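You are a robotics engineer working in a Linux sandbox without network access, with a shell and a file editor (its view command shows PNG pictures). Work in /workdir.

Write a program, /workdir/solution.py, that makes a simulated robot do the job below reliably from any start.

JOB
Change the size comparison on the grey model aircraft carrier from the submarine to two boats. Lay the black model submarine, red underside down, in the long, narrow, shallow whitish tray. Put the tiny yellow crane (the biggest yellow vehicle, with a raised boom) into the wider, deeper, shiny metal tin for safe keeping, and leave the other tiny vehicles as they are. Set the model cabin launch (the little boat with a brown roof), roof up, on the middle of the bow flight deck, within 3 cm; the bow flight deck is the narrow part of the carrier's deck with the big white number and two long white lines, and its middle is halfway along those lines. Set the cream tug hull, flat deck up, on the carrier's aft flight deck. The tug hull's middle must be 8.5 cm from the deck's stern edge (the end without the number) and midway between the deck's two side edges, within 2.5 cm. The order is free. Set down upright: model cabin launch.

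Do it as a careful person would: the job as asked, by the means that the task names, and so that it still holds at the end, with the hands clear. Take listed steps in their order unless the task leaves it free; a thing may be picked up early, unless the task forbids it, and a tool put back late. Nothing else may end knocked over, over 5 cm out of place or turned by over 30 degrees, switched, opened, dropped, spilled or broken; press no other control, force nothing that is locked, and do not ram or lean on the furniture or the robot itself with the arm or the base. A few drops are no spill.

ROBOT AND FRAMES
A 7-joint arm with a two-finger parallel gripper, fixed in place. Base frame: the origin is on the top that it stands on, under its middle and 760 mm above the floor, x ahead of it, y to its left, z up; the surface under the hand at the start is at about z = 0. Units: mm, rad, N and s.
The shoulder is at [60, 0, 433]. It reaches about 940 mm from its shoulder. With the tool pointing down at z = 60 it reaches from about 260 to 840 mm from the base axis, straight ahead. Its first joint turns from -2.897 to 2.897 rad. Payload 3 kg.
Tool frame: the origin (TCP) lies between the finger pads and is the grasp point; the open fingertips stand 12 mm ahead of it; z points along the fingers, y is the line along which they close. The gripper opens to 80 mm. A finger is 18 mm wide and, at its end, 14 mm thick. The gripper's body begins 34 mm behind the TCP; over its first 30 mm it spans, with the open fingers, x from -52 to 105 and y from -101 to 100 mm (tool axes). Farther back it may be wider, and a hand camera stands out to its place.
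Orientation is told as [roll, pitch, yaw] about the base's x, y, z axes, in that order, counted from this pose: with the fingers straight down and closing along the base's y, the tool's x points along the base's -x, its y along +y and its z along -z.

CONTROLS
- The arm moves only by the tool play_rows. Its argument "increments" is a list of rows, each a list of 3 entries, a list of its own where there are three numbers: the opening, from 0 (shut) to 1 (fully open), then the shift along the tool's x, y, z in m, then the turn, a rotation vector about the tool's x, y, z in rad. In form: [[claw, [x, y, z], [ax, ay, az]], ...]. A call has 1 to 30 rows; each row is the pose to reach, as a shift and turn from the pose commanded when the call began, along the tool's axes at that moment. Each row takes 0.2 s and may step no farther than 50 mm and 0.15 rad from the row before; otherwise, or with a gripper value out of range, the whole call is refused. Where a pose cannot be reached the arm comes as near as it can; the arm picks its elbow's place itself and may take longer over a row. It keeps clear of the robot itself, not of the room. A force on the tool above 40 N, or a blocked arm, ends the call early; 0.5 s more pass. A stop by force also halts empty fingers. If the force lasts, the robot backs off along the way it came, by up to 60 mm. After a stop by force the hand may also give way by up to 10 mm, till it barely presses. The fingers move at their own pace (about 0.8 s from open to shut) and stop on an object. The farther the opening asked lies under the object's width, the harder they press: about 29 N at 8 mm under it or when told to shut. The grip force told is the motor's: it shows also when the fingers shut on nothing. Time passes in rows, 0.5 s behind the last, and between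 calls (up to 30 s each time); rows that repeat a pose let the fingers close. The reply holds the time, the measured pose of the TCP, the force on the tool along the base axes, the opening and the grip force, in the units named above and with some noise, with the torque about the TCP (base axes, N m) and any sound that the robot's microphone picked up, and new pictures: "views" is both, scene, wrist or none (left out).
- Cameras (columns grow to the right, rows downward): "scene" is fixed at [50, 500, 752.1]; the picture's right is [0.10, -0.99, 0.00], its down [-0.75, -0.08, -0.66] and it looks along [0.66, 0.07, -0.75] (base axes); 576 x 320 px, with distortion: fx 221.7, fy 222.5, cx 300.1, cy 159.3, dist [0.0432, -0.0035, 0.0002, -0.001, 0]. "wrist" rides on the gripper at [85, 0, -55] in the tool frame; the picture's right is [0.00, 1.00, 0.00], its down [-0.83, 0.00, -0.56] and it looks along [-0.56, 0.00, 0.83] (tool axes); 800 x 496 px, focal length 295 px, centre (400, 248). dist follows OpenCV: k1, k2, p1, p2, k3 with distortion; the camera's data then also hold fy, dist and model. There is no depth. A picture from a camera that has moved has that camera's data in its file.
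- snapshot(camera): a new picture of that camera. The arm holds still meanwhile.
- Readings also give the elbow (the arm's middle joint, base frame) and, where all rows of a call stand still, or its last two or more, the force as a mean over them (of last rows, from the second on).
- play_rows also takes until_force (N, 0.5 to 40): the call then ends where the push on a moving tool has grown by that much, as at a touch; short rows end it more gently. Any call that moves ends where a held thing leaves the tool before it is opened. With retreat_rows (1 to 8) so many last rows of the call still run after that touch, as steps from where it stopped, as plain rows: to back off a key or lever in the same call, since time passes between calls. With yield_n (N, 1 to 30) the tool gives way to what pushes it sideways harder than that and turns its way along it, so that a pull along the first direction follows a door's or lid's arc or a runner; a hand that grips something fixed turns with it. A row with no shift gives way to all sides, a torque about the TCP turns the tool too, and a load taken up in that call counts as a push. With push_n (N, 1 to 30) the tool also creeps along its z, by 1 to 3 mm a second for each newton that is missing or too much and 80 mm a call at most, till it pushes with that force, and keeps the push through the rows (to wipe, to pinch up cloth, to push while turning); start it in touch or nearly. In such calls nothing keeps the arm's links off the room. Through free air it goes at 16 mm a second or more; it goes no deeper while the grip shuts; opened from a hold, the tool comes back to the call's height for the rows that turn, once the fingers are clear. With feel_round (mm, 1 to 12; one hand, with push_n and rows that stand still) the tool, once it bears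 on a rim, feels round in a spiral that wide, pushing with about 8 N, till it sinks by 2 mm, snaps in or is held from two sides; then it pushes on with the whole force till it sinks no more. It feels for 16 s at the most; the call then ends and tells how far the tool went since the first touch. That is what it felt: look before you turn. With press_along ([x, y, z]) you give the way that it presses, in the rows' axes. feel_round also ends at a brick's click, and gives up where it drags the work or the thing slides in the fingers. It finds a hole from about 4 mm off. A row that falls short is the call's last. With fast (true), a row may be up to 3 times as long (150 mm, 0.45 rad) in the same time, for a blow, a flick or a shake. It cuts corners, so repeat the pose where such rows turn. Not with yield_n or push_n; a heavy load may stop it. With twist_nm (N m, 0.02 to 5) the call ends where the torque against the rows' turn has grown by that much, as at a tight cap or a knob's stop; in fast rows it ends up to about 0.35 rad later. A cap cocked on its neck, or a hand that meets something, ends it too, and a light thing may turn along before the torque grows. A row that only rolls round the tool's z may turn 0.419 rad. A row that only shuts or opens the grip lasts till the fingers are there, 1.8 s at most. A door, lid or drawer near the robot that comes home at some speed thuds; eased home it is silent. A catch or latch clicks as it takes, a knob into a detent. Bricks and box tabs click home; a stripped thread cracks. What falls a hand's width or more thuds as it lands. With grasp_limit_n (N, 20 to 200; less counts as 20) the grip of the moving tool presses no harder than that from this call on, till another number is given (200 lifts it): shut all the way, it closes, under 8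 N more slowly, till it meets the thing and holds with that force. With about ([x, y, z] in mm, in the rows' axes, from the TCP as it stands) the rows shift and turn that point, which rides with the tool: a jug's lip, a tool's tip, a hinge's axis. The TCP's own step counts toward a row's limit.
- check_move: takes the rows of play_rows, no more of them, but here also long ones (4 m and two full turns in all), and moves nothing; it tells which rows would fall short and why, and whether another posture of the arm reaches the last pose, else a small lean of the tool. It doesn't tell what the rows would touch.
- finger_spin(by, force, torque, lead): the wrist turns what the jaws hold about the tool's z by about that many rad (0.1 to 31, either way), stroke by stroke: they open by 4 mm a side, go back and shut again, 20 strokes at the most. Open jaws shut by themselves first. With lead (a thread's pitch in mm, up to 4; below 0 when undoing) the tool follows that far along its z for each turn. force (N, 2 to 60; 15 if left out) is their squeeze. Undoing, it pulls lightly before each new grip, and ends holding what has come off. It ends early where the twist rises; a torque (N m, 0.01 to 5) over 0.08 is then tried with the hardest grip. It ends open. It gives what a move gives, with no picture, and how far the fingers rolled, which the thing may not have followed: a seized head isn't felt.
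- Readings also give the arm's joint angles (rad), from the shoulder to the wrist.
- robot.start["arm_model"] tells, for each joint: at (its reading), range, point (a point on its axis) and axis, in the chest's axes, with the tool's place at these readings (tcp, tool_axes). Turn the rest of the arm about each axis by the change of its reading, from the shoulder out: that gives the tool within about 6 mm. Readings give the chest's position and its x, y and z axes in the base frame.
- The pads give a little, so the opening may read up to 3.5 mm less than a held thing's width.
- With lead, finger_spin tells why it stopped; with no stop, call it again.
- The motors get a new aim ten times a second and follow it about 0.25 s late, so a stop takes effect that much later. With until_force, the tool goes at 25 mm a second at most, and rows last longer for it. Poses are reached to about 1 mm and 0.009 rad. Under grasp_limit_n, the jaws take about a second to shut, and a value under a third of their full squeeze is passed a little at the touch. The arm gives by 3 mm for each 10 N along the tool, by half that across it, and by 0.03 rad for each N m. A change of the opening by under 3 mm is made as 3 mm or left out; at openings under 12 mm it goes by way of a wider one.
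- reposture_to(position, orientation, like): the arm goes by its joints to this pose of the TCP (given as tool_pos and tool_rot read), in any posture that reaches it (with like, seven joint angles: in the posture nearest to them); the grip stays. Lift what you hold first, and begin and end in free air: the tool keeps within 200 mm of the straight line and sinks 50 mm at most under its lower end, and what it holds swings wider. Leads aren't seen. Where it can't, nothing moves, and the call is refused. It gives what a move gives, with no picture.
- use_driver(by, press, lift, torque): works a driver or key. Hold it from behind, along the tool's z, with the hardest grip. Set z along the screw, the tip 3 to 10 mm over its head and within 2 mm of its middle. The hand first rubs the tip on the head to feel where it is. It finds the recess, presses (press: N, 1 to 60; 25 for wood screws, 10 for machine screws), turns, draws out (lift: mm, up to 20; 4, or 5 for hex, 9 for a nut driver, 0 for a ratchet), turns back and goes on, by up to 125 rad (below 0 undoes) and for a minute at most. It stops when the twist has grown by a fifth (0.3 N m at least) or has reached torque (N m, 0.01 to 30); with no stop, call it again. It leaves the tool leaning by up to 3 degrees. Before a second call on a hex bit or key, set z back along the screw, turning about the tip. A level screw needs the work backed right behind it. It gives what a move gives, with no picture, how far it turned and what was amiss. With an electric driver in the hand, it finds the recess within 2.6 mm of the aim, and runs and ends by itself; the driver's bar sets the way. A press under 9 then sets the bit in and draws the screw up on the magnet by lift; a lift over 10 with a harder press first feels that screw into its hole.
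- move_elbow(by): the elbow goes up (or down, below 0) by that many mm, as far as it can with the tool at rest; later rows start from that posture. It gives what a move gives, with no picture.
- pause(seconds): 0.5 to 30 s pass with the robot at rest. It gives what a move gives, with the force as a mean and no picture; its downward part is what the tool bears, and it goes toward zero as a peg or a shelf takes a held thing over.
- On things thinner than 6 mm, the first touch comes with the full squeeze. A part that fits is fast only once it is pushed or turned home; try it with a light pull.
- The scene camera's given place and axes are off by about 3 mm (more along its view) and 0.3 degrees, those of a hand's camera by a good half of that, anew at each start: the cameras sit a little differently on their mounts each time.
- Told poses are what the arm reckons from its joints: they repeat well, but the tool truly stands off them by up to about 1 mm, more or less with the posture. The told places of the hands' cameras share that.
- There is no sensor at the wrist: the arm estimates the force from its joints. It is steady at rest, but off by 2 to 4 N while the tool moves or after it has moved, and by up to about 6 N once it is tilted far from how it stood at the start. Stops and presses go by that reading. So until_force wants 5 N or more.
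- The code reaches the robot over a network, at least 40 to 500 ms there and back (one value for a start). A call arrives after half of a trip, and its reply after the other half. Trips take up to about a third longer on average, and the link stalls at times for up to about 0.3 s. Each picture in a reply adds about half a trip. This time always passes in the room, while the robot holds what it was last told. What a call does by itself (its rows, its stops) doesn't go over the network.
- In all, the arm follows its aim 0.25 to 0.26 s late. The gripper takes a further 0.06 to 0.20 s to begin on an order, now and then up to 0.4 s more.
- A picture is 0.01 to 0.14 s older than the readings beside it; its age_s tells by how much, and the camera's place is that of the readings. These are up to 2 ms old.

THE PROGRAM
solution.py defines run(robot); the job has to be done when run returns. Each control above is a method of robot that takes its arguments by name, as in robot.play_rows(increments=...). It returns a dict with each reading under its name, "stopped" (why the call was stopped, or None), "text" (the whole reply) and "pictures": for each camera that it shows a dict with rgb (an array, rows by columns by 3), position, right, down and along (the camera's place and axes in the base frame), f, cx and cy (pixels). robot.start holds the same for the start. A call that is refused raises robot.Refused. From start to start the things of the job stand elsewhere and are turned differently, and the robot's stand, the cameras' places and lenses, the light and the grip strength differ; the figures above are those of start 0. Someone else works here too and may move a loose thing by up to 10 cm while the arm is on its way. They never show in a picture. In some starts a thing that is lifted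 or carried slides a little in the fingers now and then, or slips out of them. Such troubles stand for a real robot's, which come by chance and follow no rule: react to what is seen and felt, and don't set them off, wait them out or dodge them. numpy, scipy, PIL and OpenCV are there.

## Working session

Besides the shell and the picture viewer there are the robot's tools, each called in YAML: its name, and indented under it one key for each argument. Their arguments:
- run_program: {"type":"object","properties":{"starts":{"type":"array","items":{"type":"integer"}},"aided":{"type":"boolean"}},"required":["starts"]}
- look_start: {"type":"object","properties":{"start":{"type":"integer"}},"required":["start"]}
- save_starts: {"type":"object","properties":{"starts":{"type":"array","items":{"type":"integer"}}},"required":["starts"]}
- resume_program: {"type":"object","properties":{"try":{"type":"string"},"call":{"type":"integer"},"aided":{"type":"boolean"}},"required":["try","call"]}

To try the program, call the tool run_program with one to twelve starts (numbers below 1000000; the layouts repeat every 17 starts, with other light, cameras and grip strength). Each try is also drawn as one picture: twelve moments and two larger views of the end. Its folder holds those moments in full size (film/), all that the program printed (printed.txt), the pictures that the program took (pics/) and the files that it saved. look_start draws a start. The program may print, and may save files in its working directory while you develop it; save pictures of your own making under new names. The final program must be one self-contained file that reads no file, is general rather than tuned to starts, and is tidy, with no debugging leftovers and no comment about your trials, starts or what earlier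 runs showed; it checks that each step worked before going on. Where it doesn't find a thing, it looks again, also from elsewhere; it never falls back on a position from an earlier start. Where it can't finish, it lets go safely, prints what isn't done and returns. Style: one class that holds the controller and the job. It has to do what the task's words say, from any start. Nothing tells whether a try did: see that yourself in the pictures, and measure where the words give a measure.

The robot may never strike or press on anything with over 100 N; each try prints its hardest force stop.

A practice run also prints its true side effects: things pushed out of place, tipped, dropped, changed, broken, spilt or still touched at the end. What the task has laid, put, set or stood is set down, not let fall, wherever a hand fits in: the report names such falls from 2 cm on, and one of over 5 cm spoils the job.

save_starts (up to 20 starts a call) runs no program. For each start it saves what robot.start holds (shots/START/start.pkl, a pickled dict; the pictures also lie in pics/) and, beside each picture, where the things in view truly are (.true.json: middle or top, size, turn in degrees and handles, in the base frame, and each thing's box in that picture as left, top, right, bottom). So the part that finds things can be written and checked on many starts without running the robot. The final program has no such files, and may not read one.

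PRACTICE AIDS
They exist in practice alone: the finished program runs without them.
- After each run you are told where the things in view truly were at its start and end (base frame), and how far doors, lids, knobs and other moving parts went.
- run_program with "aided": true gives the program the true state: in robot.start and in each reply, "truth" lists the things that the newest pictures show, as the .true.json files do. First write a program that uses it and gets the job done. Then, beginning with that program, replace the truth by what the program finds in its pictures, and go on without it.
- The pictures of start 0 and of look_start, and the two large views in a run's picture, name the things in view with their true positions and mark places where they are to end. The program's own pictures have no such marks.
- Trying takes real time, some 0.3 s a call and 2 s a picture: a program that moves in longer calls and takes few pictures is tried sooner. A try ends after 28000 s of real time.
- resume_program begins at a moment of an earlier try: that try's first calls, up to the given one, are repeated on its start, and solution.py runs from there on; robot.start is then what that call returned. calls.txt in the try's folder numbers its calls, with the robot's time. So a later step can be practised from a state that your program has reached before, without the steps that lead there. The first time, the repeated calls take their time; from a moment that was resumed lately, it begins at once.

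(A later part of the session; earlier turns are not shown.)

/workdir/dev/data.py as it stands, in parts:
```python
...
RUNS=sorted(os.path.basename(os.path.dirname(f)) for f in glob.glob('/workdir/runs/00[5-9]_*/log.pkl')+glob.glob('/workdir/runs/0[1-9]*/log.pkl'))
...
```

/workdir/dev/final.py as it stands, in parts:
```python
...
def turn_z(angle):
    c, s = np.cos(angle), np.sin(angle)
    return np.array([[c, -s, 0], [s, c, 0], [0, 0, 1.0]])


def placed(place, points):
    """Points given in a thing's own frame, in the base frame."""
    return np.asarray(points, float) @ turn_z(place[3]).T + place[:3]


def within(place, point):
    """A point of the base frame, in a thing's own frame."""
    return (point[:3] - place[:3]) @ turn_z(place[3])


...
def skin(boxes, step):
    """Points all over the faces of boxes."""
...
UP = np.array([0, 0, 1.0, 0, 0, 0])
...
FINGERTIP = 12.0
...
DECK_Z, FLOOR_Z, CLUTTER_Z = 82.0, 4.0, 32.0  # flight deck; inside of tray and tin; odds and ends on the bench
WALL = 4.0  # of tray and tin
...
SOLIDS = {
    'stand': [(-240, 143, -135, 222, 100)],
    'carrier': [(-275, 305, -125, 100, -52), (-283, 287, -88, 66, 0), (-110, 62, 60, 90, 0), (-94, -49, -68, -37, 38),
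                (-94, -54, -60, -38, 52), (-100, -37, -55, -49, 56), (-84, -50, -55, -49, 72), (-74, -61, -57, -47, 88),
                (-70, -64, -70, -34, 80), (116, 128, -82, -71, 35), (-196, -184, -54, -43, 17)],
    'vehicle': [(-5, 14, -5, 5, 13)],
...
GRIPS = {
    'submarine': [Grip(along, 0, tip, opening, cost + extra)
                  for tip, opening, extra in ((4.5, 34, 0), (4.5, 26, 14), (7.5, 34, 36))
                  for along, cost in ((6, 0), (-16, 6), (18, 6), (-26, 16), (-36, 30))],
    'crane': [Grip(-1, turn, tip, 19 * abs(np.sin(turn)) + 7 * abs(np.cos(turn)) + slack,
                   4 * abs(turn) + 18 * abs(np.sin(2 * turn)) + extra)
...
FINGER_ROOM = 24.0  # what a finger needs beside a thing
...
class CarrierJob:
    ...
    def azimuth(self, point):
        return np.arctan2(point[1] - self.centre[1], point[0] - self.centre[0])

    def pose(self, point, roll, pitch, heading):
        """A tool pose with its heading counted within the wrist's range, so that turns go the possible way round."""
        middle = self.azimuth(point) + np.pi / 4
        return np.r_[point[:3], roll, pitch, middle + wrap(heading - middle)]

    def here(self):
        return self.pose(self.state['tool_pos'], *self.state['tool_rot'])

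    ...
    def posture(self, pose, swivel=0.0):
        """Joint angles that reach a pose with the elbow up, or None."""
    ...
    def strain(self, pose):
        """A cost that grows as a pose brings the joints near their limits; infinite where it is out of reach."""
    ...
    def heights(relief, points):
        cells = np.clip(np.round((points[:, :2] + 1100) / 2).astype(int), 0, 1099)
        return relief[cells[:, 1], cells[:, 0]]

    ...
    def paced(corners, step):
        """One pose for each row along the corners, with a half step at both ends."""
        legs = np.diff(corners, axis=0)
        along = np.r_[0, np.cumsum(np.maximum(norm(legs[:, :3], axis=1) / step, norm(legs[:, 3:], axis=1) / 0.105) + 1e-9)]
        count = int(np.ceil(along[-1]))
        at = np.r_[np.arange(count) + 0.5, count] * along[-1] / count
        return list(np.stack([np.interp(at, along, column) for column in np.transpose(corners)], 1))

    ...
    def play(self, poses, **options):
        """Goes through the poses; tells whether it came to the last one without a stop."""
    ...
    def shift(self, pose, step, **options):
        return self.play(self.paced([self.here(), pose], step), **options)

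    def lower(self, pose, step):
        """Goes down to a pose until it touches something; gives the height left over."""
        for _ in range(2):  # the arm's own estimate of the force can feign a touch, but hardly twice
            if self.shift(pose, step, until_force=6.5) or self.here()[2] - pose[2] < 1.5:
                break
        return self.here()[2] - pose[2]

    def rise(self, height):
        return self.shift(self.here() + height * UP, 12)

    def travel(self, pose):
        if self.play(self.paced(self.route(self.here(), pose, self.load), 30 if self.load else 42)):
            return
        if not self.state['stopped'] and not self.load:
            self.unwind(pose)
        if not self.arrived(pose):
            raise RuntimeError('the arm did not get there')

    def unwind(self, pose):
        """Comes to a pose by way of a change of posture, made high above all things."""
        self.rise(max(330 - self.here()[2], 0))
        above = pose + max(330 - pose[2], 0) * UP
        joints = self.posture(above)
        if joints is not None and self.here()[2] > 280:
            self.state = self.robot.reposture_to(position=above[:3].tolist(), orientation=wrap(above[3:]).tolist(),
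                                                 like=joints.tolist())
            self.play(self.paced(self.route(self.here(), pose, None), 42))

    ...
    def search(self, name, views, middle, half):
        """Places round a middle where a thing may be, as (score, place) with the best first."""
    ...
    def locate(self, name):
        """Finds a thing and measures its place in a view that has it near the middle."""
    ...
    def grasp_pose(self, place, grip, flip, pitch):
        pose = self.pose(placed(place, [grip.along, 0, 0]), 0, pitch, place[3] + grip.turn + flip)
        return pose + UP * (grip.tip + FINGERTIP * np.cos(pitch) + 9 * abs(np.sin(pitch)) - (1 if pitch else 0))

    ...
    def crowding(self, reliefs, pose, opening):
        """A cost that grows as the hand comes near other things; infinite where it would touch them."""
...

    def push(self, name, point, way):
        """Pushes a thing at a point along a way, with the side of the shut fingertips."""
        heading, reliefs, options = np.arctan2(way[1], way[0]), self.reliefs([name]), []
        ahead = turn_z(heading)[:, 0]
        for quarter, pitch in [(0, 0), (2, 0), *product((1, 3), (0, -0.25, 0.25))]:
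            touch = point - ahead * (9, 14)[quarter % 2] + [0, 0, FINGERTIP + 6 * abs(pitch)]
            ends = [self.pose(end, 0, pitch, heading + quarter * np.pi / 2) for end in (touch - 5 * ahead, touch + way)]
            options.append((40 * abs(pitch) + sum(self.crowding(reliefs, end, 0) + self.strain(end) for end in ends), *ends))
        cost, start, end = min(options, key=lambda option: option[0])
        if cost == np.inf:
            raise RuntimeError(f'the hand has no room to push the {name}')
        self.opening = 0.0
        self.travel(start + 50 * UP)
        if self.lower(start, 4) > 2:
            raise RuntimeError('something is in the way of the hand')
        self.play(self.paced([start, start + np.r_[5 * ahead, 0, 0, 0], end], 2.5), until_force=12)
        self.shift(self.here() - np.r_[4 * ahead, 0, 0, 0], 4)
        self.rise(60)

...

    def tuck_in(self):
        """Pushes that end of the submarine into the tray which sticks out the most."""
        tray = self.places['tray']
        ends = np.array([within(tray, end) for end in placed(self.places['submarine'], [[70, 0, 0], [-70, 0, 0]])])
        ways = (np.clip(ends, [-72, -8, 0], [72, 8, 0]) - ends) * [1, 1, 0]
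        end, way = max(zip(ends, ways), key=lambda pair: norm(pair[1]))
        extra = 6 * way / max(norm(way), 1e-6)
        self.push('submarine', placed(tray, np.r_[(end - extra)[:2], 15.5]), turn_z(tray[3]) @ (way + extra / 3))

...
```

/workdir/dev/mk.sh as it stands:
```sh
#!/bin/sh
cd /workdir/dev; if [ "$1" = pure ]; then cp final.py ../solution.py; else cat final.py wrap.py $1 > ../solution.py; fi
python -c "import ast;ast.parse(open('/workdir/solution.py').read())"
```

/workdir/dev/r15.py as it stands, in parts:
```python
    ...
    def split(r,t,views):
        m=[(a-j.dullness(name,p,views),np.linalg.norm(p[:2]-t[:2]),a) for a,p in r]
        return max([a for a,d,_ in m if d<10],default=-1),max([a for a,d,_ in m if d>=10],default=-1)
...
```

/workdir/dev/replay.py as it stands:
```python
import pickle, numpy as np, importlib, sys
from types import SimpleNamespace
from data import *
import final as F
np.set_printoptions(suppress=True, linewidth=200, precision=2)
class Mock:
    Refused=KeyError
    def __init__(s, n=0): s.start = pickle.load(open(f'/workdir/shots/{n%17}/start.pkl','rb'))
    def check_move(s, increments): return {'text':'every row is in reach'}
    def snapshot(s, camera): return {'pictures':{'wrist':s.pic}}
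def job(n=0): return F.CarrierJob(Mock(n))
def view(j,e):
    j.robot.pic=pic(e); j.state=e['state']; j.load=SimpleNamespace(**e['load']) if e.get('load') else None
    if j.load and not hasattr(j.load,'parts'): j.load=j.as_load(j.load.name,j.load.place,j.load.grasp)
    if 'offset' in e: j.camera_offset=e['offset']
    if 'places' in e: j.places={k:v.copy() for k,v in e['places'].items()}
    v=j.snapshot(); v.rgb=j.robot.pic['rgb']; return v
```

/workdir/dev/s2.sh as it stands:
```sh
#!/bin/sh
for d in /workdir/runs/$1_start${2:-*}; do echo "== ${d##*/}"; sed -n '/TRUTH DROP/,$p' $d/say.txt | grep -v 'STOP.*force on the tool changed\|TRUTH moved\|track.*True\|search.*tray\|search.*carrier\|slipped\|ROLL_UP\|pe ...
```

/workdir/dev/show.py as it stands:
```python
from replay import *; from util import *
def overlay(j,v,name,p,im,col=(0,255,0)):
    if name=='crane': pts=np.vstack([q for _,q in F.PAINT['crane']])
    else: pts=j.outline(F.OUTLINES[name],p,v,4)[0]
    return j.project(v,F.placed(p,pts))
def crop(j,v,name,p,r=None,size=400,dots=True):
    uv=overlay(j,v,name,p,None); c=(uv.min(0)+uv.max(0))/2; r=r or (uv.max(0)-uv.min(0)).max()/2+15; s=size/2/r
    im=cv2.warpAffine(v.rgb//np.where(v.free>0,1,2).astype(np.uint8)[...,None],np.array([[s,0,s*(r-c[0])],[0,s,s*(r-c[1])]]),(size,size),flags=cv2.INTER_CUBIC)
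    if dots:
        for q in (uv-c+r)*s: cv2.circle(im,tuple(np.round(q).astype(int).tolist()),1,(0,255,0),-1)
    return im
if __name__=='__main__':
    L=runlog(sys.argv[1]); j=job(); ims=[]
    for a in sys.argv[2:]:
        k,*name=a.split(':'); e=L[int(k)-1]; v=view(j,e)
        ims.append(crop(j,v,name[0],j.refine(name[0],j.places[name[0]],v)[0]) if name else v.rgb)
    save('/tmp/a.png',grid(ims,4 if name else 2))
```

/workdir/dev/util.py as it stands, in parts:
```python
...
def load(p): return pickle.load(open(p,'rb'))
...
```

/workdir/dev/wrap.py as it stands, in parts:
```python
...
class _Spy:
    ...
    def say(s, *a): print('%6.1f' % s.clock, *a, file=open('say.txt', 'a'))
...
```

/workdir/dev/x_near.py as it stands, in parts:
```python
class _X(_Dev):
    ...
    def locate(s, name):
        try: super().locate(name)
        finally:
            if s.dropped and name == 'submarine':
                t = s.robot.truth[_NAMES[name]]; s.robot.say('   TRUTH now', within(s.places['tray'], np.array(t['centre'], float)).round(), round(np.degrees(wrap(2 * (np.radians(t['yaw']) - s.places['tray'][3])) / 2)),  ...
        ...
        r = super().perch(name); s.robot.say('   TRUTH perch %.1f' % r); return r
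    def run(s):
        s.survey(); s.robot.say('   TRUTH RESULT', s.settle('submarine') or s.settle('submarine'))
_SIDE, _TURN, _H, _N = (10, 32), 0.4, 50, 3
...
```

```bash
cd /workdir/dev; tail -32 ../runs/020_start90/say.txt | cut -c1-420; tail -12 ../runs/020_start88/say.txt | cut -c1-200; OMP_NUM_THREADS=1 python show.py 020_start88 15; cp /tmp/a.png /tmp/b.png
```

```text
 386.4 ROLL_UPRIGHT
 386.4 STROKE 23
 394.6    STOP stopped in row 9: the force on the tool changed by as much as was aske [296.1, -50.2, 36.0] [0.9, -0.2, 2.1] 0.0 None
 398.6    TRUTH moved model submarine [290.0, -58.0, 19.0] 49.0 -> [275.0, -45.0, 23.0] 49.0 16
 400.3    TRUTH moved model submarine [275.0, -45.0, 23.0] 49.0 -> [292.0, -60.0, 19.0] 50.0 54
 404.8 search#53 submarine 1 0.58 [286.65 -55.28   4.     4.01] err [-0.2 -7.1  5. ] 0° tilt 54 rival ['0.41', '0.15'] cpu 2.7
 404.8    roll -58
 404.8    TRUTH now [  4. -24.  19.] 1 z [-1.0, 39.0] tilt 54
 404.8 track#53 tray False 0.48 d 0.6 err [-3.   1.1  0. ] 0° tilt None
 409.0 search#54 tray 1 0.69 [273.53 -45.69   0.     0.86] err [-0.1  0.6  0. ] 0° tilt None rival ['0.59', '0.47'] cpu 0.4
 409.0    TRUTH perch 4.0
 409.0 ROLL_UPRIGHT
 409.0 STROKE 23
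 417.6    STOP stopped in row 9: the force on the tool changed by as much as was aske [297.3, -50.9, 35.6] [1.2, -0.4, 1.1] 0.0 None
 421.6    TRUTH moved model submarine [292.0, -60.0, 19.0] 50.0 -> [277.0, -47.0, 23.0] 50.0 15
 423.3    TRUTH moved model submarine [277.0, -47.0, 23.0] 50.0 -> [292.0, -60.0, 19.0] 50.0 55
 427.9 UNWIND [320.32 -34.81 120.71   0.     0.6    0.55] clock: 427.9;tool_pos: [309.5, -35.5, 112.7];tool_rot: [-0.004, 0.454, 0.623];ft_force: [0.5, -1.2, 1.6];moment: [0.26, -0.01, 0.04];gripper_width: 80.1;grip_force: 0.1;joint angles: [0.218, 0.675, -0.094, 2.321, 2.855, -0.567, -3.358];elbow: [316.9, 49.1, 628.0];out of reach, approached as far as the arm can: row 7 (row 7: joint 5, 6 at its end (1 is at the s
 429.0    TRUTH now [  1. -23.  19.] 1 z [-1.0, 39.0] tilt 55
 429.0 LET_GO RuntimeError('the arm did not get there') None
 429.9 UNWIND [320.32 -34.81 120.71   0.     0.6    0.55] clock: 429.9;tool_pos: [308.5, -35.7, 117.6];tool_rot: [-0.003, 0.454, 0.621];ft_force: [0.2, -0.9, 0.1];moment: [0.16, 0.03, -0.01];gripper_width: 80.1;grip_force: 0.1;joint angles: [0.215, 0.66, -0.091, 2.332, 2.852, -0.576, -3.356];elbow: [314.0, 48.1, 633.2];out of reach, approached as far as the arm can: row 1 (row 1: joint 5, 6 at its end (1 is at the sh
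 431.0    TRUTH now [  1. -23.  19.] 1 z [-1.0, 39.0] tilt 55
 431.0 LET_GO RuntimeError('the arm did not get there') None
 432.0 UNWIND [320.32 -34.81 120.71   0.     0.6    0.55] clock: 432.0;tool_pos: [307.4, -36.1, 122.1];tool_rot: [-0.016, 0.449, 0.616];ft_force: [1.6, 0.1, 0.5];moment: [0.0, 0.09, -0.09];gripper_width: 80.1;grip_force: 0.1;joint angles: [0.225, 0.639, -0.096, 2.349, 2.847, -0.571, -3.342];elbow: [310.0, 49.0, 638.2];out of reach, approached as far as the arm can: row 1 (row 1: joint 5, 6 at its end (1 is at the sho
 433.0    TRUTH now [  1. -23.  19.] 1 z [-1.0, 39.0] tilt 55
 433.0 LET_GO RuntimeError('the arm did not get there') None
 434.0 UNWIND [320.32 -34.81 120.71   0.     0.6    0.55] clock: 434.0;tool_pos: [307.0, -37.3, 126.2];tool_rot: [-0.016, 0.449, 0.616];ft_force: [0.4, -0.3, 1.7];moment: [0.18, 0.04, 0.01];gripper_width: 80.1;grip_force: 0.0;joint angles: [0.222, 0.627, -0.096, 2.356, 2.843, -0.576, -3.344];elbow: [307.1, 48.1, 641.0];out of reach, approached as far as the arm can: row 1 (row 1: joint 5, 6 at its end (1 is at the sh
 435.1    TRUTH now [  1. -23.  19.] 1 z [-1.0, 39.0] tilt 55
 435.1 LET_GO RuntimeError('the arm did not get there') None
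 436.0 UNWIND [320.32 -34.81 120.71   0.     0.6    0.55] clock: 436.0;tool_pos: [305.0, -37.7, 130.4];tool_rot: [-0.019, 0.44, 0.616];ft_force: [-0.3, -0.1, 0.4];moment: [0.13, 0.04, 0.12];gripper_width: 80.1;grip_force: 0.0;joint angles: [0.22, 0.606, -0.096, 2.374, 2.838, -0.571, -3.341];elbow: [303.1, 45.9, 646.0];out of reach, approached as far as the arm can: row 1 (row 1: joint 5, 6 at its end (1 is at the sho
 437.1    TRUTH now [  1. -23.  19.] 1 z [-1.0, 39.0] tilt 55
 437.1 LET_GO RuntimeError('the arm did not get there') None
 437.1    TRUTH RESULT False
  87.1 MAKE_ROOM
  87.1 LET_GO LookupError('the hand finds no room to take it and set it down') None
  90.2 search#15 submarine 1 0.70 [464.12 342.69   0.     8.32] err [-1.6  8.5 11. ] 0° tilt 110 rival ['0.64', '0.11'] cpu 3.3
  90.2    roll 118
  90.2    TRUTH now [  29. -128.    8.] 22 z [-11.0, 26.0] tilt 110
  95.4 search#16 tray 1 0.85 [345.64 309.46   0.     1.65] err [-0.4  1.4  0. ] 0° tilt None rival ['0.72', '0.56'] cpu 0.5
  95.4    TRUTH perch 0.0
  95.4 plan submarine bench 110 None cpu 0.3
  95.4 plan submarine bench 250 None cpu 0.3
  95.4 MAKE_ROOM
  95.4 LET_GO LookupError('the hand finds no room to take it and set it down') None
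  95.4    TRUTH RESULT False
```

View /tmp/b.png

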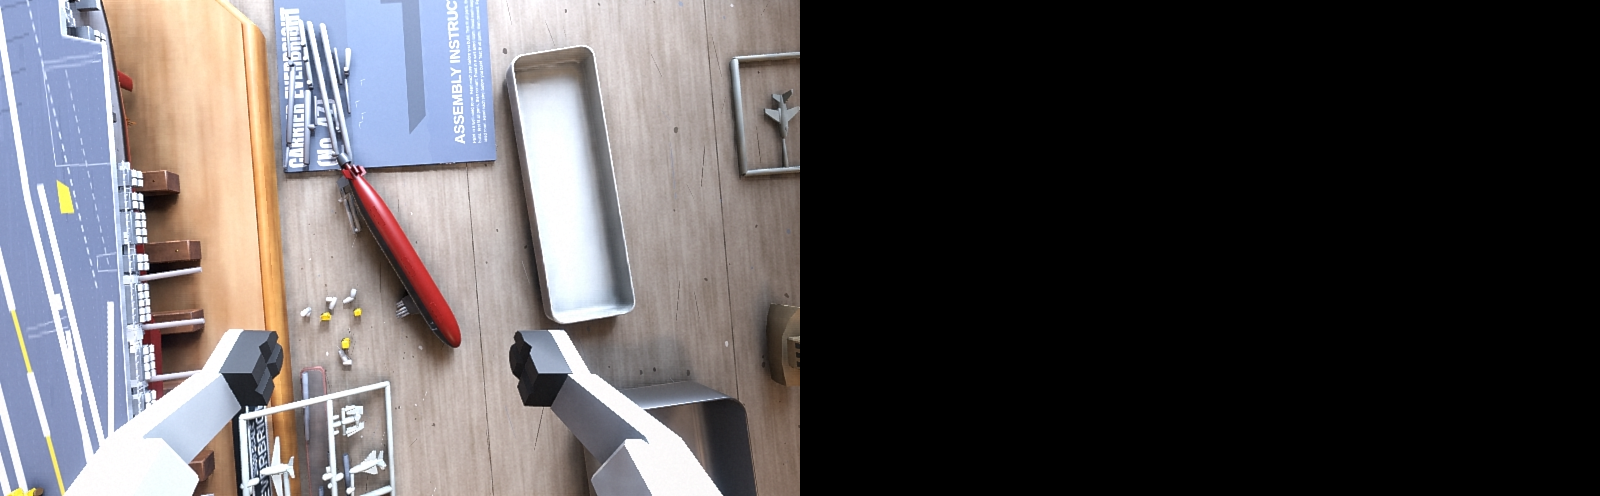

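```bash
cd /workdir/dev; export OMP_NUM_THREADS=1; python - <<'E'
from replay import *
print(job().joint_range)
rows=[]
for run in RUNS:
    L=pickle.load(open('/workdir/runs/'+run+'/log.pkl','rb'))
    J=np.array([e['state']['joint angles'] for e in L if 'joint angles' in e['state']])
    if len(J): rows.append((np.abs(J[:,4]).max(),run,int(np.abs(J[:,4]).argmax()+1),len(J),np.abs(J[:,5]).min(),(np.abs(J[:,4])>1.6).sum()))
rows.sort(reverse=True)
for r in rows[:14]: print(r)
print(len(rows))
E
grep -l UNWIND ../runs/*/say.txt
```

```text
[[-2.86  2.86]
 [-1.73  1.73]
 [-2.86  2.86]
 [ 0.1   3.04]
 [-2.86  2.86]
 [-0.58  3.12]
 [-3.65  2.08]]
(np.float64(2.827), '005_start2', 22, 22, np.float64(0.003), np.int64(2))
(np.float64(2.585), '019_start83', 27, 32, np.float64(0.089), np.int64(1))
(np.float64(2.491), '014_start51', 42, 42, np.float64(0.082), np.int64(1))
(np.float64(2.482), '017_start75', 43, 43, np.float64(0.077), np.int64(4))
(np.float64(2.464), '017_start72', 37, 37, np.float64(0.056), np.int64(1))
(np.float64(2.456), '011_start41', 38, 38, np.float64(0.079), np.int64(4))
(np.float64(2.388), '008_start8', 13, 81, np.float64(0.002), np.int64(4))
(np.float64(2.325), '011_start38', 42, 42, np.float64(0.051), np.int64(1))
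(np.float64(2.323), '019_start81', 33, 49, np.float64(0.003), np.int64(4))
(np.float64(2.234), '013_start48', 135, 179, np.float64(0.068), np.int64(24))
(np.float64(2.218), '016_start65', 42, 42, np.float64(0.028), np.int64(1))
(np.float64(2.168), '005_start8', 18, 22, np.float64(0.134), np.int64(4))
(np.float64(2.157), '010_start15', 37, 37, np.float64(0.005), np.int64(1))
(np.float64(2.143), '011_start37', 37, 37, np.float64(0.051), np.int64(1))
109
../runs/019_start83/say.txt
../runs/020_start90/say.txt
```

```bash
cd /workdir/dev; grep -B4 -A8 UNWIND ../runs/019_start83/say.txt | cut -c1-330; export OMP_NUM_THREADS=1; python - <<'E'
from replay import *
j=job(); rows=[]
for run in RUNS:
    L=pickle.load(open('/workdir/runs/'+run+'/log.pkl','rb'))
    for i,e in enumerate(L):
        if 'joint angles' not in e['state'] or not e['tag'].startswith('locate'): continue
        q=np.array(e['state']['joint angles'])
        j.state=e['state']; p=j.here(); 
        if abs(q[4])>1.5 or np.random.rand()<0.1:
            m=j.posture(p)
            if m is not None: rows.append((abs(q[4]),q[5],m[4],m[5],np.linalg.norm(p[:2]-j.centre),p[2],p[4],p[5]-j.azimuth(p)))
A=np.array(rows); A=A[np.argsort(-A[:,0])]
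print(A[:60:3]); 
for lo,hi in((-1,-.2),(-.2,0),(0,.15),(.15,.3),(.3,.5),(.5,3)):
    S=A[(A[:,3]>=lo)&(A[:,3]<hi)]; print(lo,hi,len(S),(S[:,0]>1.5).sum(),(S[:,0]>2).sum())
E
```

```text
 207.6 track#26 tray True 0.91 d 0.2 err [0.9 0.2 0. ] 0° tilt None
 207.6 ROLL_UPRIGHT
 207.6 PUSH submarine 10
 220.9    TRUTH moved model submarine [267.0, 235.0, 17.0] -82.0 -> [277.0, 236.0, 12.0] -81.0 110
 228.2 UNWIND [229.45 258.79 120.71   0.     0.6    2.43] clock: 228.2;tool_pos: [326.4, 386.0, 116.2];tool_rot: [-0.005, 0.412, 2.691];ft_force: [-0.4, 0.9, -0.6];moment: [-0.18, -0.13, -0.02];gripper_width: 79.8;grip_force: 0.0;joint angles: [1.724, 0.965, -0.716, 1.817, -2.843, -0.571, 1.442];elbow: [67.9, 299.9, 562.0];out o
 229.5    TRUTH now [ 9. -6. 12.] 5 z [-7.0, 30.0] tilt 110
 229.5 LET_GO RuntimeError('the arm did not get there') None
 231.6 search#27 submarine 1 0.74 [269.31 236.79   4.     1.73] err [ 2.   7.5 11. ] 0° tilt 110 rival ['0.00'] cpu 2.1
 231.6    roll 114
 231.6    TRUTH now [ 9. -6. 12.] 5 z [-7.0, 30.0] tilt 110
 231.6 track#27 tray True 0.94 d 0.5 err [1.3 0.8 0. ] 0° tilt None
 231.6 ROLL_UPRIGHT
 231.6 STROKE 32
[[  2.58  -0.56  -1.14   0.64 309.06 120.5    0.6    1.44]
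 [  2.46  -0.08  -0.05  -0.32 576.52 217.7    0.59   3.15]
 [  2.33  -0.05  -0.01  -0.33 576.17 217.3    0.6    3.13]
 [  2.22  -0.03   0.    -0.32 578.05 217.6    0.6    3.14]
 [  2.01  -0.04   0.01  -0.28 597.19 219.2    0.59   3.14]
 [  1.98   0.04   0.01  -0.3  595.42 217.7    0.6    3.14]
 [  1.93   0.06  -0.    -0.29 596.66 218.8    0.59   3.14]
 [  1.64   0.48  -1.61   0.44 586.14  96.6    0.6    2.3 ]
 [  1.63   0.47  -1.61   0.44 586.69  96.2    0.6    2.3 ]
 [  1.62   0.45  -1.61   0.44 586.34  95.6    0.6    2.31]
 [  1.61   0.    -0.03  -0.21 695.62 137.4    0.59   3.14]
 [  1.58   0.42  -1.6    0.44 587.26  97.     0.6    2.31]
 [  1.29   0.57  -1.14   0.48 685.44 178.3    0.59   2.31]
 [  1.13   0.63  -0.96   0.55 780.29 117.1    0.6    2.32]
 [  1.11   0.77  -1.02   0.69 357.34 146.     0.59   1.46]
 [  1.08   1.09  -0.78   0.91 648.09  96.4    0.6    1.51]
 [  1.07   0.56  -1.15   0.63 287.22 120.2    0.6    1.44]
 [  1.06   0.37  -0.     0.18 822.85 207.8    0.6    3.14]
 [  1.05   0.25  -0.03   0.08 787.63 208.6    0.6    3.14]
 [  1.04   0.78  -0.97   0.73 462.71 114.     0.6    1.48]]
-1 -0.2 26 20 12
-0.2 0 3 2 1
0 0.15 4 0 0
0.15 0.3 2 0 0
0.3 0.5 15 12 0
0.5 3 201 1 1
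```

```bash
cd /workdir/dev; export OMP_NUM_THREADS=1; python - <<'E'
from replay import *
from collections import defaultdict
j=job(); D=defaultdict(list)
for run in RUNS:
    if run[:3]<'010': continue
    L=pickle.load(open('/workdir/runs/'+run+'/log.pkl','rb'))
    for i,e in enumerate(L):
        if 'joint angles' not in e['state']: continue
        q=np.array(e['state']['joint angles']); j.state=e['state']; p=j.here(); m=j.posture(p)
        if m is not None: D[':'.join(e['tag'].split(':')[:2])].append((m[5],abs(q[4])))
for k in sorted(D):
    A=np.array(D[k]); print(k,len(A),'q6 min',np.sort(A[:,0])[:3],'n<0.1',(A[:,0]<0.1).sum(),'q5 max',A[:,1].max())
E
```

```text
 4 q6 min [0.59 0.74 0.96] n<0.1 0 q5 max 0.801
bring_over:carrier 96 q6 min [0.24 0.25 0.25] n<0.1 0 q5 max 1.244
bring_over:tin 62 q6 min [0.03 0.04 0.06] n<0.1 10 q5 max 1.44
bring_over:tray 89 q6 min [-0.4  -0.35 -0.35] n<0.1 81 q5 max 1.777
locate:carrier 316 q6 min [-0.03 -0.03  0.01] n<0.1 7 q5 max 1.267
locate:crane 272 q6 min [0.43 0.43 0.44] n<0.1 0 q5 max 1.639
locate:launch 293 q6 min [-0.25 -0.06 -0.03] n<0.1 23 q5 max 1.735
locate:submarine 534 q6 min [-0.3  -0.09 -0.07] n<0.1 3 q5 max 2.585
locate:tin 129 q6 min [0.74 0.75 0.75] n<0.1 0 q5 max 1.152
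locate:tray 293 q6 min [-0.14 -0.1  -0.1 ] n<0.1 4 q5 max 1.384
locate:tug 179 q6 min [-0.36 -0.35 -0.35] n<0.1 68 q5 max 2.491
look_round: 492 q6 min [1.17 1.17 1.17] n<0.1 0 q5 max 0.846
neg:crane 8 q6 min [-0.23  0.48  0.52] n<0.1 1 q5 max 1.33
neg:launch 8 q6 min [0.13 0.61 0.62] n<0.1 0 q5 max 1.147
neg:submarine 5 q6 min [0.59 0.64 0.74] n<0.1 0 q5 max 0.801
neg:tin 8 q6 min [-0.2  -0.14  0.85] n<0.1 2 q5 max 0.785
neg:tray 8 q6 min [0.29 0.51 0.54] n<0.1 0 q5 max 0.949
neg:tug 8 q6 min [0.56 0.56 0.81] n<0.1 0 q5 max 1.197
pick:crane 289 q6 min [-0.15 -0.13 -0.13] n<0.1 10 q5 max 2.234
pick:launch 241 q6 min [-0.37 -0.36 -0.3 ] n<0.1 34 q5 max 2.142
pick:submarine 429 q6 min [-0.54 -0.5  -0.47] n<0.1 123 q5 max 2.323
pick:tug 216 q6 min [-0.02 -0.01 -0.  ] n<0.1 21 q5 max 1.011
```

```bash
cd /workdir/dev; python - <<'E'
s=open('final.py').read()
def rep(old,new):
    global s
    assert s.count(old)==1,(s.count(old),old); s=s.replace(old,new)
rep("""        self.rise(max(330 - self.here()[2], 0))
        above = pose""","""        for _ in range(int((370 - self.here()[2]) / 45)):  # row by row, as a row that falls short ends its call
            self.play([self.here() + 45 * UP])
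        above = pose""")
a=s.index("    def push(self, name, point, way):"); b=s.index("    def tuck_in(self):")
s=s[:a]+'''    def push_poses(self, name, point, way):
        """The easiest way to push a thing at a point with the side of the shut fingertips, as (cost, start, end)."""
        heading, reliefs, options = np.arctan2(way[1], way[0]), self.reliefs([name]), []
        ahead = turn_z(heading)[:, 0]
        for quarter, pitch in product(range(4), (0, -0.25, 0.25, -0.45, 0.45)):
            touch = point - ahead * (9, 14)[quarter % 2] + [0, 0, FINGERTIP + 6 * abs(pitch)]
            ends = [self.pose(end, 0, pitch, heading + quarter * np.pi / 2) for end in (touch - 5 * ahead, touch + way)]
            cost = sum(self.crowding(reliefs, end, 0) for end in ends) + (80, 40)[quarter % 2] * abs(pitch)
            options.append((cost + (sum(map(self.strain, ends)) if cost < np.inf else 0), *ends))
        return min(options, key=lambda option: option[0])

    def push(self, name, point, way):
        cost, start, end = self.push_poses(name, point, way)
        if cost == np.inf:
            raise RuntimeError(f'the hand has no room to push the {name}')
        ahead = np.r_[way[:2] / norm(way[:2]), 0, 0, 0, 0]
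        self.opening = 0.0
        self.travel(start + 50 * UP)
        if self.lower(start, 4) > 2:
            raise RuntimeError('something is in the way of the hand')
        self.play(self.paced([start, start + 5 * ahead, end], 2.5), until_force=12)
        self.shift(self.here() - 4 * ahead, 4)
        self.rise(60)

    def make_room(self, name):
        """Pushes a thing that cannot be taken into the open, or else the tray or the tin a little away from it."""
        options = []
        if self.places[name][2] < DECK_Z:
            options = [(cost + self.push_poses(*push)[0], push) for cost, push in self.ways_apart(name)]
        cost, push = min(options, key=lambda option: option[0], default=(np.inf, None))
        if cost == np.inf:
            raise LookupError('the hand finds no room to take it and set it down')
        self.push(*push)
        if push[0] != name:
            self.pushed.add(push[0])
            self.locate(push[0])

    def ways_apart(self, name):
        """Pushes that give the hand room at a thing on the bench, as (cost, (what, point, way))."""
        place, reliefs, grip = self.places[name], self.reliefs([name]), GRIPS[name][0]
        for holder in {'tray', 'tin'} & set(self.places) - self.pushed:
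            half, off = np.array(SOLIDS[holder][0][1:4:2]), within(self.places[holder], place)[:2]
            side = np.argmax(np.abs(off) - half)
            gap, away = abs(off[side]) - half[side], -np.sign(off[side]) * np.eye(3)[side]
            if -WALL < gap < 45:
                wall = placed(self.places[holder], away * (half[side] - WALL) + [0, 0, FLOOR_Z + 3])
                yield gap, (holder, wall, FINGER_ROOM * turn_z(self.places[holder][3]) @ away)
        x0, x1, y0, y1, _ = SOLIDS[name][0]
        bottom = placed(place, skin([(x0, x1, y0, y1, 0, 0)], 4))
        for side in np.array([[x0, 0, 0], [x1, 0, 0], [0, y0, 0], [0, y1, 0]]):
            for length in (20, 40, 60):
                way = -length * turn_z(place[3]) @ side / norm(side)
                if self.heights(reliefs[1], bottom + way).any():
                    break
                grasps = [self.grasp_pose(place + np.r_[way, 0], grip, flip, 0) for flip in (0, np.pi)]
                cost = min(self.crowding(reliefs, grasp, grip.opening) + self.strain(grasp) for grasp in grasps)
                if cost < np.inf:
                    yield 40 + cost + length / 4, (name, placed(place, side + [0, 0, 3]), way)

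'''+s[b:]
open('final.py','w').write(s)
E
grep -n "def plan" -B3 -A3 wrap.py | head; cat x_drop.py
```

```text
59-        super().note(name, place)
60-        if name == 'submarine': s.robot.say('   roll %d' % np.degrees(s.submarine_roll))
61-        if name == 'crane' and place[2] > 50: s.robot.say('   vehicles', [within(s.places['carrier'], v)[:2].round().tolist() for v in s.vehicles], 'crane', within(s.places['carrier'], place).round())
62:    def plan(s, name, target, dearest):
63-        t0 = _tm.process_time(); r = super().plan(name, target, dearest)
64-        s.robot.say('plan', name, target, dearest, r and (np.round(r[0], 1), round(r[1]), round(np.degrees(r[2])), r[3].round(1)), 'cpu %.1f' % (_tm.process_time() - t0)); return r
65-    def release(s):

class _X(_Dev):
    dropped = set()
    def bring_over(s, target, goal):
        name = s.load.name
        if name not in s.dropped and name in _DROP:
            s.dropped.add(name); rng = np.random.default_rng(int(_tm.time() * 1000) % 100000)
            path = s.paced(s.route(s.here(), s.carried(s.load.grasp, s.load.place, goal) + 50 * UP, s.load), 30)
            k = int(rng.uniform(0, 1) * len(path)) + 1; s.play(path[:k])
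            s.robot.say('   TRUTH DROP', name, k, len(path), s.here().round(1))
            s.set_opening(s.state['gripper_width'] + 5); s.set_opening(s.opening); s.set_opening(0)
        return super().bring_over(target, goal)
    def locate(s, name):
        try: super().locate(name)
        finally:
            if name in s.dropped and name in _NAMES: t = s.robot.truth[_NAMES[name]]; s.robot.say('   TRUTH now', name, t['centre'], t['yaw'], t.get('tilt'))
_DROP = ('submarine', 'crane', 'launch', 'tug')
def run(robot):
    np.set_printoptions(suppress=True, linewidth=200); _X.dropped = set()
    spy = _Spy(robot); spy.job = _X(spy); spy.job.run()
```

```bash
cd /workdir/dev; python - <<'E'
import glob,re,numpy as np
for d in sorted(glob.glob('/workdir/runs/0*/say.txt')):
    r=d.split('/')[3]
    if r[:3] not in ('005','006','007','008','010','011','014','016','017'): continue
    L=open(d).read().splitlines(); out=[]; last=''
    for i,l in enumerate(L):
        m=re.search(r'TRUTH moved (.*?) \[(.*?)\] (\S+) -> \[(.*?)\] (\S+)',l)
        if m and not any('release' in x or 'STROKE' in x or 'ROLL' in x or 'slipped' in x for x in L[max(0,i-3):i]):
            a,b=np.array(eval(m[2])),np.array(eval(m[4]))
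            if np.linalg.norm((a-b)[:2])>15 and '/top' not in m[1] and abs(a[2]-b[2])<3: out.append('%s %s->%s %d° t=%s'%(m[1],a[:2].astype(int),b[:2].astype(int),float(m[5])-float(m[3]),l[:6].strip()))
    if out: print(r,out[:3])
E
```

```text
007_start30 ['model submarine [ 555 -321]->[ 607 -261] 0° t=25.0']
010_start1 ['model submarine [619 165]->[645 223] -5° t=50.5']
010_start6 ['model submarine [619 265]->[649 316] 1° t=45.4', 'model submarine [653 324]->[660 348] -2° t=47.8']
011_start38 ['tiny crash crane [623 388]->[637 331] 0° t=110.0']
011_start43 ['model submarine [619 265]->[626 318] -1° t=47.4']
011_start45 ['tug hull [427 704]->[362 697] 15° t=166.8']
011_start46 ['tiny crash crane [623 388]->[695 396] 3° t=95.8']
011_start48 ['model submarine [619 215]->[639 272] 0° t=48.2', 'model submarine [639 272]->[647 300] 0° t=48.2']
014_start51 ['model submarine [619 215]->[626 282] -1° t=46.5']
014_start56 ['model submarine [ 590 -286]->[ 637 -242] 0° t=51.3']
016_start64 ['tiny crash crane [ 680 -201]->[ 619 -260] 1° t=95.9']
016_start65 ['model submarine [619 215]->[643 286] -1° t=47.9']
016_start67 ['model submarine [619 265]->[624 327] 0° t=47.4']
017_start71 ['model submarine [619 265]->[656 307] 3° t=47.4']
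017_start75 ['model submarine [619 215]->[657 286] -1° t=51.5']
017_start77 ['model submarine [619 265]->[628 319] 0° t=49.9']
017_start78 ['model cabin launch [208 547]->[153 555] -11° t=168.6']
```

```bash
cd /workdir/dev; sed -i 's/^    def run(s):/    def run(s):/' x_near.py; sed 's/_SIDE, _TURN, _H, _N = .*/_SIDE, _TURN, _H, _N = (10, 32), 0.4, 50, 0/; s/if s.dropped and name == /if name == /; s/s.survey(); /s.robot.say("   TRUTH DROP none"); s.survey(); /' x_near.py > x_res.py; ./mk.sh x_res.py; tail -2 ../runs/020_start88/calls.txt | cut -c1-200; tail -2 ../runs/020_start82/calls.txt | cut -c1-200; grep -n "" ../runs/020_start90/calls.txt | tail -22 | cut -c1-150
```

```text
41 95.4 s play_rows
42 95.5 s snapshot
142 276.8 s play_rows
143 276.9 s snapshot
197:197 400.3 s play_rows
198:198 402.2 s play_rows
199:199 404.8 s play_rows
200:200 404.9 s snapshot
201:201 409.0 s play_rows
202:202 409.1 s snapshot
203:203 412.4 s play_rows
204:204 415.0 s play_rows
205:205 417.6 s play_rows
206:206 421.6 s play_rows
207:207 423.3 s play_rows
208:208 425.5 s play_rows
209:209 427.9 s play_rows
210:210 429.0 s play_rows
211:211 429.9 s play_rows
212:212 431.0 s play_rows
213:213 432.0 s play_rows
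214:214 433.0 s play_rows
215:215 434.0 s play_rows
216:216 435.1 s play_rows
217:217 436.0 s play_rows
218:218 437.1 s play_rows
```

resume_program:
  try: "020_start88"
  call: 42
  aided: true

```text
start 88: the program ran to its end; ended at 346 s after 120 calls; force stops 0; side effects: none; picture: runs/021_start88/film.png
truly, at the start (base frame, mm): model submarine middle [619.0, 265.0, 99.0], turned -87.0 degrees; weighing tray top [347.0, 310.0, 1.0], turned 95.0 degrees; tiny crash crane middle [623.0, 438.0, 92.0], turned -90.0 degrees; offcut tin middle [303.0, 516.0, 14.0], turned -87.0 degrees; model cabin launch middle [206.0, 429.0, 16.0], turned -90.0 degrees; bow flight deck top [652.0, 630.0, 82.0], turned -90.0 degrees; tug hull middle [434.0, 683.0, 10.0], turned -85.0 degrees; aft flight deck top [638.0, 265.0, 82.0], turned -90.0 degrees; light runner with three pins middle [518.0, 205.0, 5.0], turned -90.0 degrees; long light runner with a short branch middle [508.0, 230.0, 5.0], turned -90.0 degrees; thick dark runner with an end pin middle [531.0, 238.0, 5.0], turned -90.0 degrees; stubby thick light offcut middle [490.0, 212.0, 5.0], turned -90.0 degrees; long light runner with a long branch middle [497.0, 236.0, 5.0], turned -90.0 degrees; thin dark sprue rod middle [497.0, 214.0, 4.0], turned -87.0 degrees; plain light sprue rod middle [529.0, 190.0, 4.0], turned -90.0 degrees; dark T-shaped runner middle [521.0, 255.0, 5.0], turned -90.0 degrees
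truly, at the end (base frame, mm): model submarine middle [344.0, 311.0, 21.0], turned 95.0 degrees; weighing tray top [347.0, 311.0, 1.0], turned 95.0 degrees; offcut tin middle [303.0, 516.0, 14.0], turned -87.0 degrees; model cabin launch middle [206.0, 429.0, 16.0], turned -90.0 degrees; bow flight deck top [652.0, 630.0, 82.0], turned -90.0 degrees; tug hull middle [434.0, 683.0, 10.0], turned -85.0 degrees; aft flight deck top [638.0, 265.0, 82.0], turned -90.0 degrees; weighing tray middle [347.0, 311.0, 7.0], turned 95.0 degrees; tiny tow tractor middle [497.0, 384.0, 3.0], turned -90.0 degrees; sprue corner middle [497.0, 312.0, 2.0], turned -90.0 degrees; tiny jet middle [190.0, 272.0, 4.0], turned -90.0 degrees; sprue stub middle [501.0, 374.0, 2.0], turned -90.0 degrees; spare runner middle [190.0, 270.0, 2.0], turned -90.0 degrees; short thin dark sprue rod middle [498.0, 276.0, 4.0], turned -93.0 degrees; tiny tow tractor middle [507.0, 405.0, 4.0], turned -90.0 degrees; sprue stub middle [514.0, 377.0, 2.0], turned -90.0 degrees
truly, parts that move: dial turns from 0 (shut) to 355 (open) degrees: 0 at the start, 0 to 0 on the way, 0 at the end; booklet cover turns from 0 (shut) to 180 (open) degrees: -0 at the start, -0 to -0 on the way, -0 at the end
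submarine: the fingers did not get hold of it
submarine: the fingers did not get hold of it
```

resume_program:
  try: "020_start82"
  call: 143
  aided: true

```text
start 82: the program ran to its end; ended at 425 s after 47 calls; force stops 0; side effects: none; picture: runs/022_start82/film.png
truly, at the start (base frame, mm): model submarine middle [619.0, 215.0, 99.0], turned -87.0 degrees; weighing tray top [301.0, 212.0, 1.0], turned 61.0 degrees; tiny crash crane middle [623.0, 388.0, 92.0], turned -90.0 degrees; offcut tin middle [248.0, 403.0, 14.0], turned 11.0 degrees; model cabin launch middle [441.0, 495.0, 16.0], turned -90.0 degrees; bow flight deck top [652.0, 580.0, 82.0], turned -90.0 degrees; tug hull middle [447.0, 625.0, 10.0], turned -85.0 degrees; aft flight deck top [638.0, 215.0, 82.0], turned -90.0 degrees; frigate hull middle [180.0, 640.0, 9.0], turned -93.0 degrees; destroyer hull middle [250.0, 650.0, 9.0], turned -78.0 degrees; tiny jet middle [190.0, 222.0, 4.0], turned -90.0 degrees; spare runner middle [190.0, 220.0, 2.0], turned -90.0 degrees
truly, at the end (base frame, mm): model submarine middle [313.0, 216.0, 21.0], turned -129.0 degrees; weighing tray top [316.0, 225.0, 1.0], turned 63.0 degrees; tiny crash crane middle [623.0, 388.0, 92.0], turned -90.0 degrees; offcut tin middle [248.0, 403.0, 14.0], turned 11.0 degrees; model cabin launch middle [441.0, 495.0, 16.0], turned -90.0 degrees; bow flight deck top [652.0, 580.0, 82.0], turned -90.0 degrees; tug hull middle [447.0, 625.0, 10.0], turned -85.0 degrees; aft flight deck top [638.0, 215.0, 82.0], turned -90.0 degrees; weighing tray middle [316.0, 225.0, 7.0], turned 63.0 degrees; tiny jet middle [190.0, 222.0, 4.0], turned -90.0 degrees; spare runner middle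 [190.0, 220.0, 2.0], turned -90.0 degrees; thin dark sprue rod middle [492.0, 185.0, 4.0], turned -90.0 degrees; booklet cover middle [464.0, 130.0, 3.0], turned to -0.0 degrees (shut 0.0, open 180.0); short thin dark sprue rod middle [498.0, 227.0, 4.0], turned -90.0 degrees; instruction booklet middle [464.0, 130.0, 1.0], turned -91.0 degrees; long light runner with a long branch middle [497.0, 186.0, 5.0], turned -90.0 degrees
truly, parts that move: dial turns from 0 (shut) to 355 (open) degrees: 0 at the start, 0 to 0 on the way, 0 at the end; booklet cover turns from 0 (shut) to 180 (open) degrees: -0 at the start, -0 to -0 on the way, -0 at the end
```

resume_program:
  try: "020_start90"
  call: 209
  aided: true

```text
start 90: the program crashed; ended at 433 s after 6 calls; force stops 0; side effects: none; picture: runs/023_start90/film.png
truly, at the start (base frame, mm): model submarine middle [590.0, -286.0, 99.0], turned -132.0 degrees; weighing tray top [310.0, -75.0, 1.0], turned 54.0 degrees; tiny crash crane middle [716.0, -166.0, 92.0], turned -135.0 degrees; offcut tin middle [537.0, 152.0, 14.0], turned -45.0 degrees; model cabin launch middle [363.0, -128.0, 16.0], turned -135.0 degrees; bow flight deck top [871.0, -51.0, 82.0], turned -135.0 degrees; tug hull middle [748.0, 218.0, 10.0], turned -130.0 degrees; aft flight deck top [603.0, -299.0, 82.0], turned -135.0 degrees; sprue corner middle [537.0, -166.0, 2.0], turned -135.0 degrees; short light pinned offcut middle [496.0, -212.0, 4.0], turned -135.0 degrees; long light runner with a long branch middle [483.0, -219.0, 5.0], turned -135.0 degrees; thin dark sprue rod middle [479.0, -217.0, 4.0], turned -135.0 degrees; dark T-shaped runner middle [513.0, -223.0, 5.0], turned -135.0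 degrees; long light runner with a short branch middle [486.0, -232.0, 5.0], turned -135.0 degrees; stubby thick light offcut middle [461.0, -231.0, 5.0], turned -135.0 degrees; thin dark sprue rod middle [467.0, -235.0, 4.0], turned -132.0 degrees
truly, at the end (base frame, mm): model submarine middle [292.0, -60.0, 19.0], turned 50.0 degrees; weighing tray top [274.0, -46.0, 3.0], turned 50.0 degrees; offcut tin middle [537.0, 152.0, 14.0], turned -45.0 degrees; model cabin launch middle [364.0, -129.0, 16.0], turned -135.0 degrees; bow flight deck top [871.0, -51.0, 82.0], turned -135.0 degrees; tug hull middle [748.0, 218.0, 10.0], turned -130.0 degrees; weighing tray middle [274.0, -46.0, 9.0], turned 50.0 degrees; tiny jet middle [278.0, 33.0, 4.0], turned -129.0 degrees; spare runner middle [277.0, 31.0, 2.0], turned -129.0 degrees; cork sanding block middle [170.0, -99.0, 12.0], turned -127.0 degrees; booklet cover middle [420.0, -236.0, 3.0], turned to -0.0 degrees (shut 0.0, open 180.0); instruction booklet middle [420.0, -236.0, 1.0], turned -136.0 degrees; stubby thick light offcut middle [461.0, -231.0, 5.0], turned -135.0 degrees; thin dark sprue rod middle [479.0, -217.0, 4.0], turned -135.0 degrees; long light runner with a long branch middle [483.0, -219.0, 5.0], turned -135.0 degrees; thin dark sprue rod middle [467.0, -235.0, 4.0], turned -132.0 degrees
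truly, parts that move: booklet cover turns from 0 (shut) to 180 (open) degrees: -0 at the start, -0 to -0 on the way, -0 at the end
Traceback (most recent call last):
  File "solution.py", line 1313, in run
    spy = _Spy(robot); spy.job = _X(spy); spy.job.run()
                                          ~~~~~~~~~~~^^
  File "solution.py", line 1309, in run
    s.robot.say("   TRUTH DROP none"); s.survey(); s.robot.say('   TRUTH RESULT', s.settle('submarine') or s.settle('submarine'))
                                       ~~~~~~~~^^
  File "solution.py", line 828, in survey
    self.look_round((-15, 15, 45, 75), np.pi / 2)
    ~~~~~~~~~~~~~~~^^^^^^^^^^^^^^^^^^^^^^^^^^^^^^
  File "solution.py", line 761, in look_round
    self.overview.append(self.go_and_look(self.view_pose(below, 470, azimuth + turn, CAMERA_PLUMB)))
                         ~~~~~~~~~~~~~~~~^^^^^^^^^^^^^^^^^^^^^^^^^^^^^^^^^^^^^^^^^^^^^^^^^^^^^^^^^^
  File "solution.py", line 735, in go_and_look
    self.travel(pose)
    ~~~~~~~~~~~^^^^^^
  File "solution.py", line 413, in travel
    raise RuntimeError('the arm did not get there')
RuntimeError: the arm did not get there
```

```bash
cd /workdir/dev; N=70 ./s2.sh 021; N=60 ./s2.sh 022; cat ../runs/023_start90/say.txt | cut -c1-900; tail -8 ../runs/023_start90/calls.txt
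```

```text
== 021_start88
DROP none|search#4 tin 4 0.73 [301.41 513.52 0. 1.63] err [ 2.4 -1.7 0. ] -179° tilt 0 rival ['0.50', '0.38']|search#4 tug 4 0.82 [432.51 680.91 0. 1.65] err [-1.9 1.7 0. ] 0° tilt 0 rival ['0.65', '0.61']|search#4 launch 4 0.80 [204.46 432.09 0. 1.56] err [-3.1 -1.5 0. ] 179° tilt 0 rival ['0.62', '0.59']|#5:0.46|search#5 crane 1 0.95 [623.13 437.14 82. 2.02] err [-0.8 0.3 0. ] -1° tilt 0 rival ['0.47', '0.06']|vehicles [[34.0, -3.0], [40.0, 14.0], [69.0, 9.0]] crane [-17. 12. 0.]|#6:0.48|#6:0.79|#7:0.64|roll -118|now [ 29. -129. 8.] 22 t 110|plan bench -16 4.5 34|LET_GO RuntimeError('the fingers did not get hold of it') None|#12:0.46|roll -114|now [ 28. -124. 8.] 23 t 110|plan bench -26 4.5 34|LET_GO RuntimeError('the fingers did not get hold of it') None|#17:0.63|roll -114|now [ 28. -121. 8.] 24 t 110|plan bench -16 4.5 34|#22:0.58|roll 110|now [-284. -1. 8.] 87 t 110|STROKE 41|#24:0.61|roll -28|now [-254. -5. 17.] 85 t 16|plan tray 6 4.5 34|#30:0.67|roll -38|now [ 2. -5. 20.] 0 t 27|perch 4.0|STROKE 16|#31:0.62|roll 16|now [ 3. 9. 21.] 0 t 22|perch 4.0|STROKE 8|#32:0.74|roll 0|now [ 2. 2. 21.] 0 t 1|perch 4.0|RESULT True|
== 022_start82
DROP none|search#4 tin 4 0.77 [250.47 400.89 0. 0.19] err [ 2. -2.5 0. ] 0° tilt 0 rival ['0.46', '0.41']|search#4 tug 4 0.81 [449.71 625.62 0. 1.66] err [ 0.4 -2.8 0. ] 0° tilt 0 rival ['0.61', '0.60']|search#4 launch 4 0.83 [443.61 499.68 0. 1.53] err [-4.7 2.6 0. ] 177° tilt 0 rival ['0.59', '0.52']|#5:0.03|search#5 crane 1 0.93 [624.84 387.21 82. 2.02] err [-1.5 -1.3 0. ] -1° tilt 0 rival ['0.39', '0.28']|vehicles [[34.0, -3.0], [68.0, 9.0]] crane [-18. 12. 0.]|#6:0.01|#6:0.21|#7:0.12|#12:0.62|#13:0.63|roll 16|now [-27. 1. 23.] -17 t 20|perch 4.0|PUSH submarine 27|#15:0.69|roll 19|now [-5. -9. 22.] -12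 t 22|perch 4.0|PUSH submarine 19|#17:0.81|roll 9|now [-3. -1. 21.] -12 t 11|perch 4.0|RESULT True|
 427.9    TRUTH DROP none
 428.8 UNWIND [ 591.81 -101.57  376.68    0.      0.6     1.31] clock: 428.8;tool_pos: [311.3, -36.5, 114.7];tool_rot: [-0.004, 0.453, 0.621];ft_force: [-0.6, -1.2, 0.5];moment: [0.14, -0.04, 0.06];gripper_width: 80.1;grip_force: 0.1;joint angles: [0.211, 0.672, -0.091, 2.318, 2.854, -0.576, -3.362];elbow: [317.0, 46.9, 628.9];out of reach, approached as far as the arm can: row 1 (row 1: joint 5, 6 at its end (1 is at the shoulder); short by 17.0 mm and 0.035 rad);joints allow a turn about the tool's z of: [5.411, -0.349];chest position: [0.0, 0.0, 433.1];ch
208 425.5 s play_rows
209 427.9 s play_rows
210 428.8 s play_rows
211 429.7 s play_rows
212 430.6 s play_rows
213 431.4 s play_rows
214 432.3 s play_rows
215 433.2 s play_rows
```

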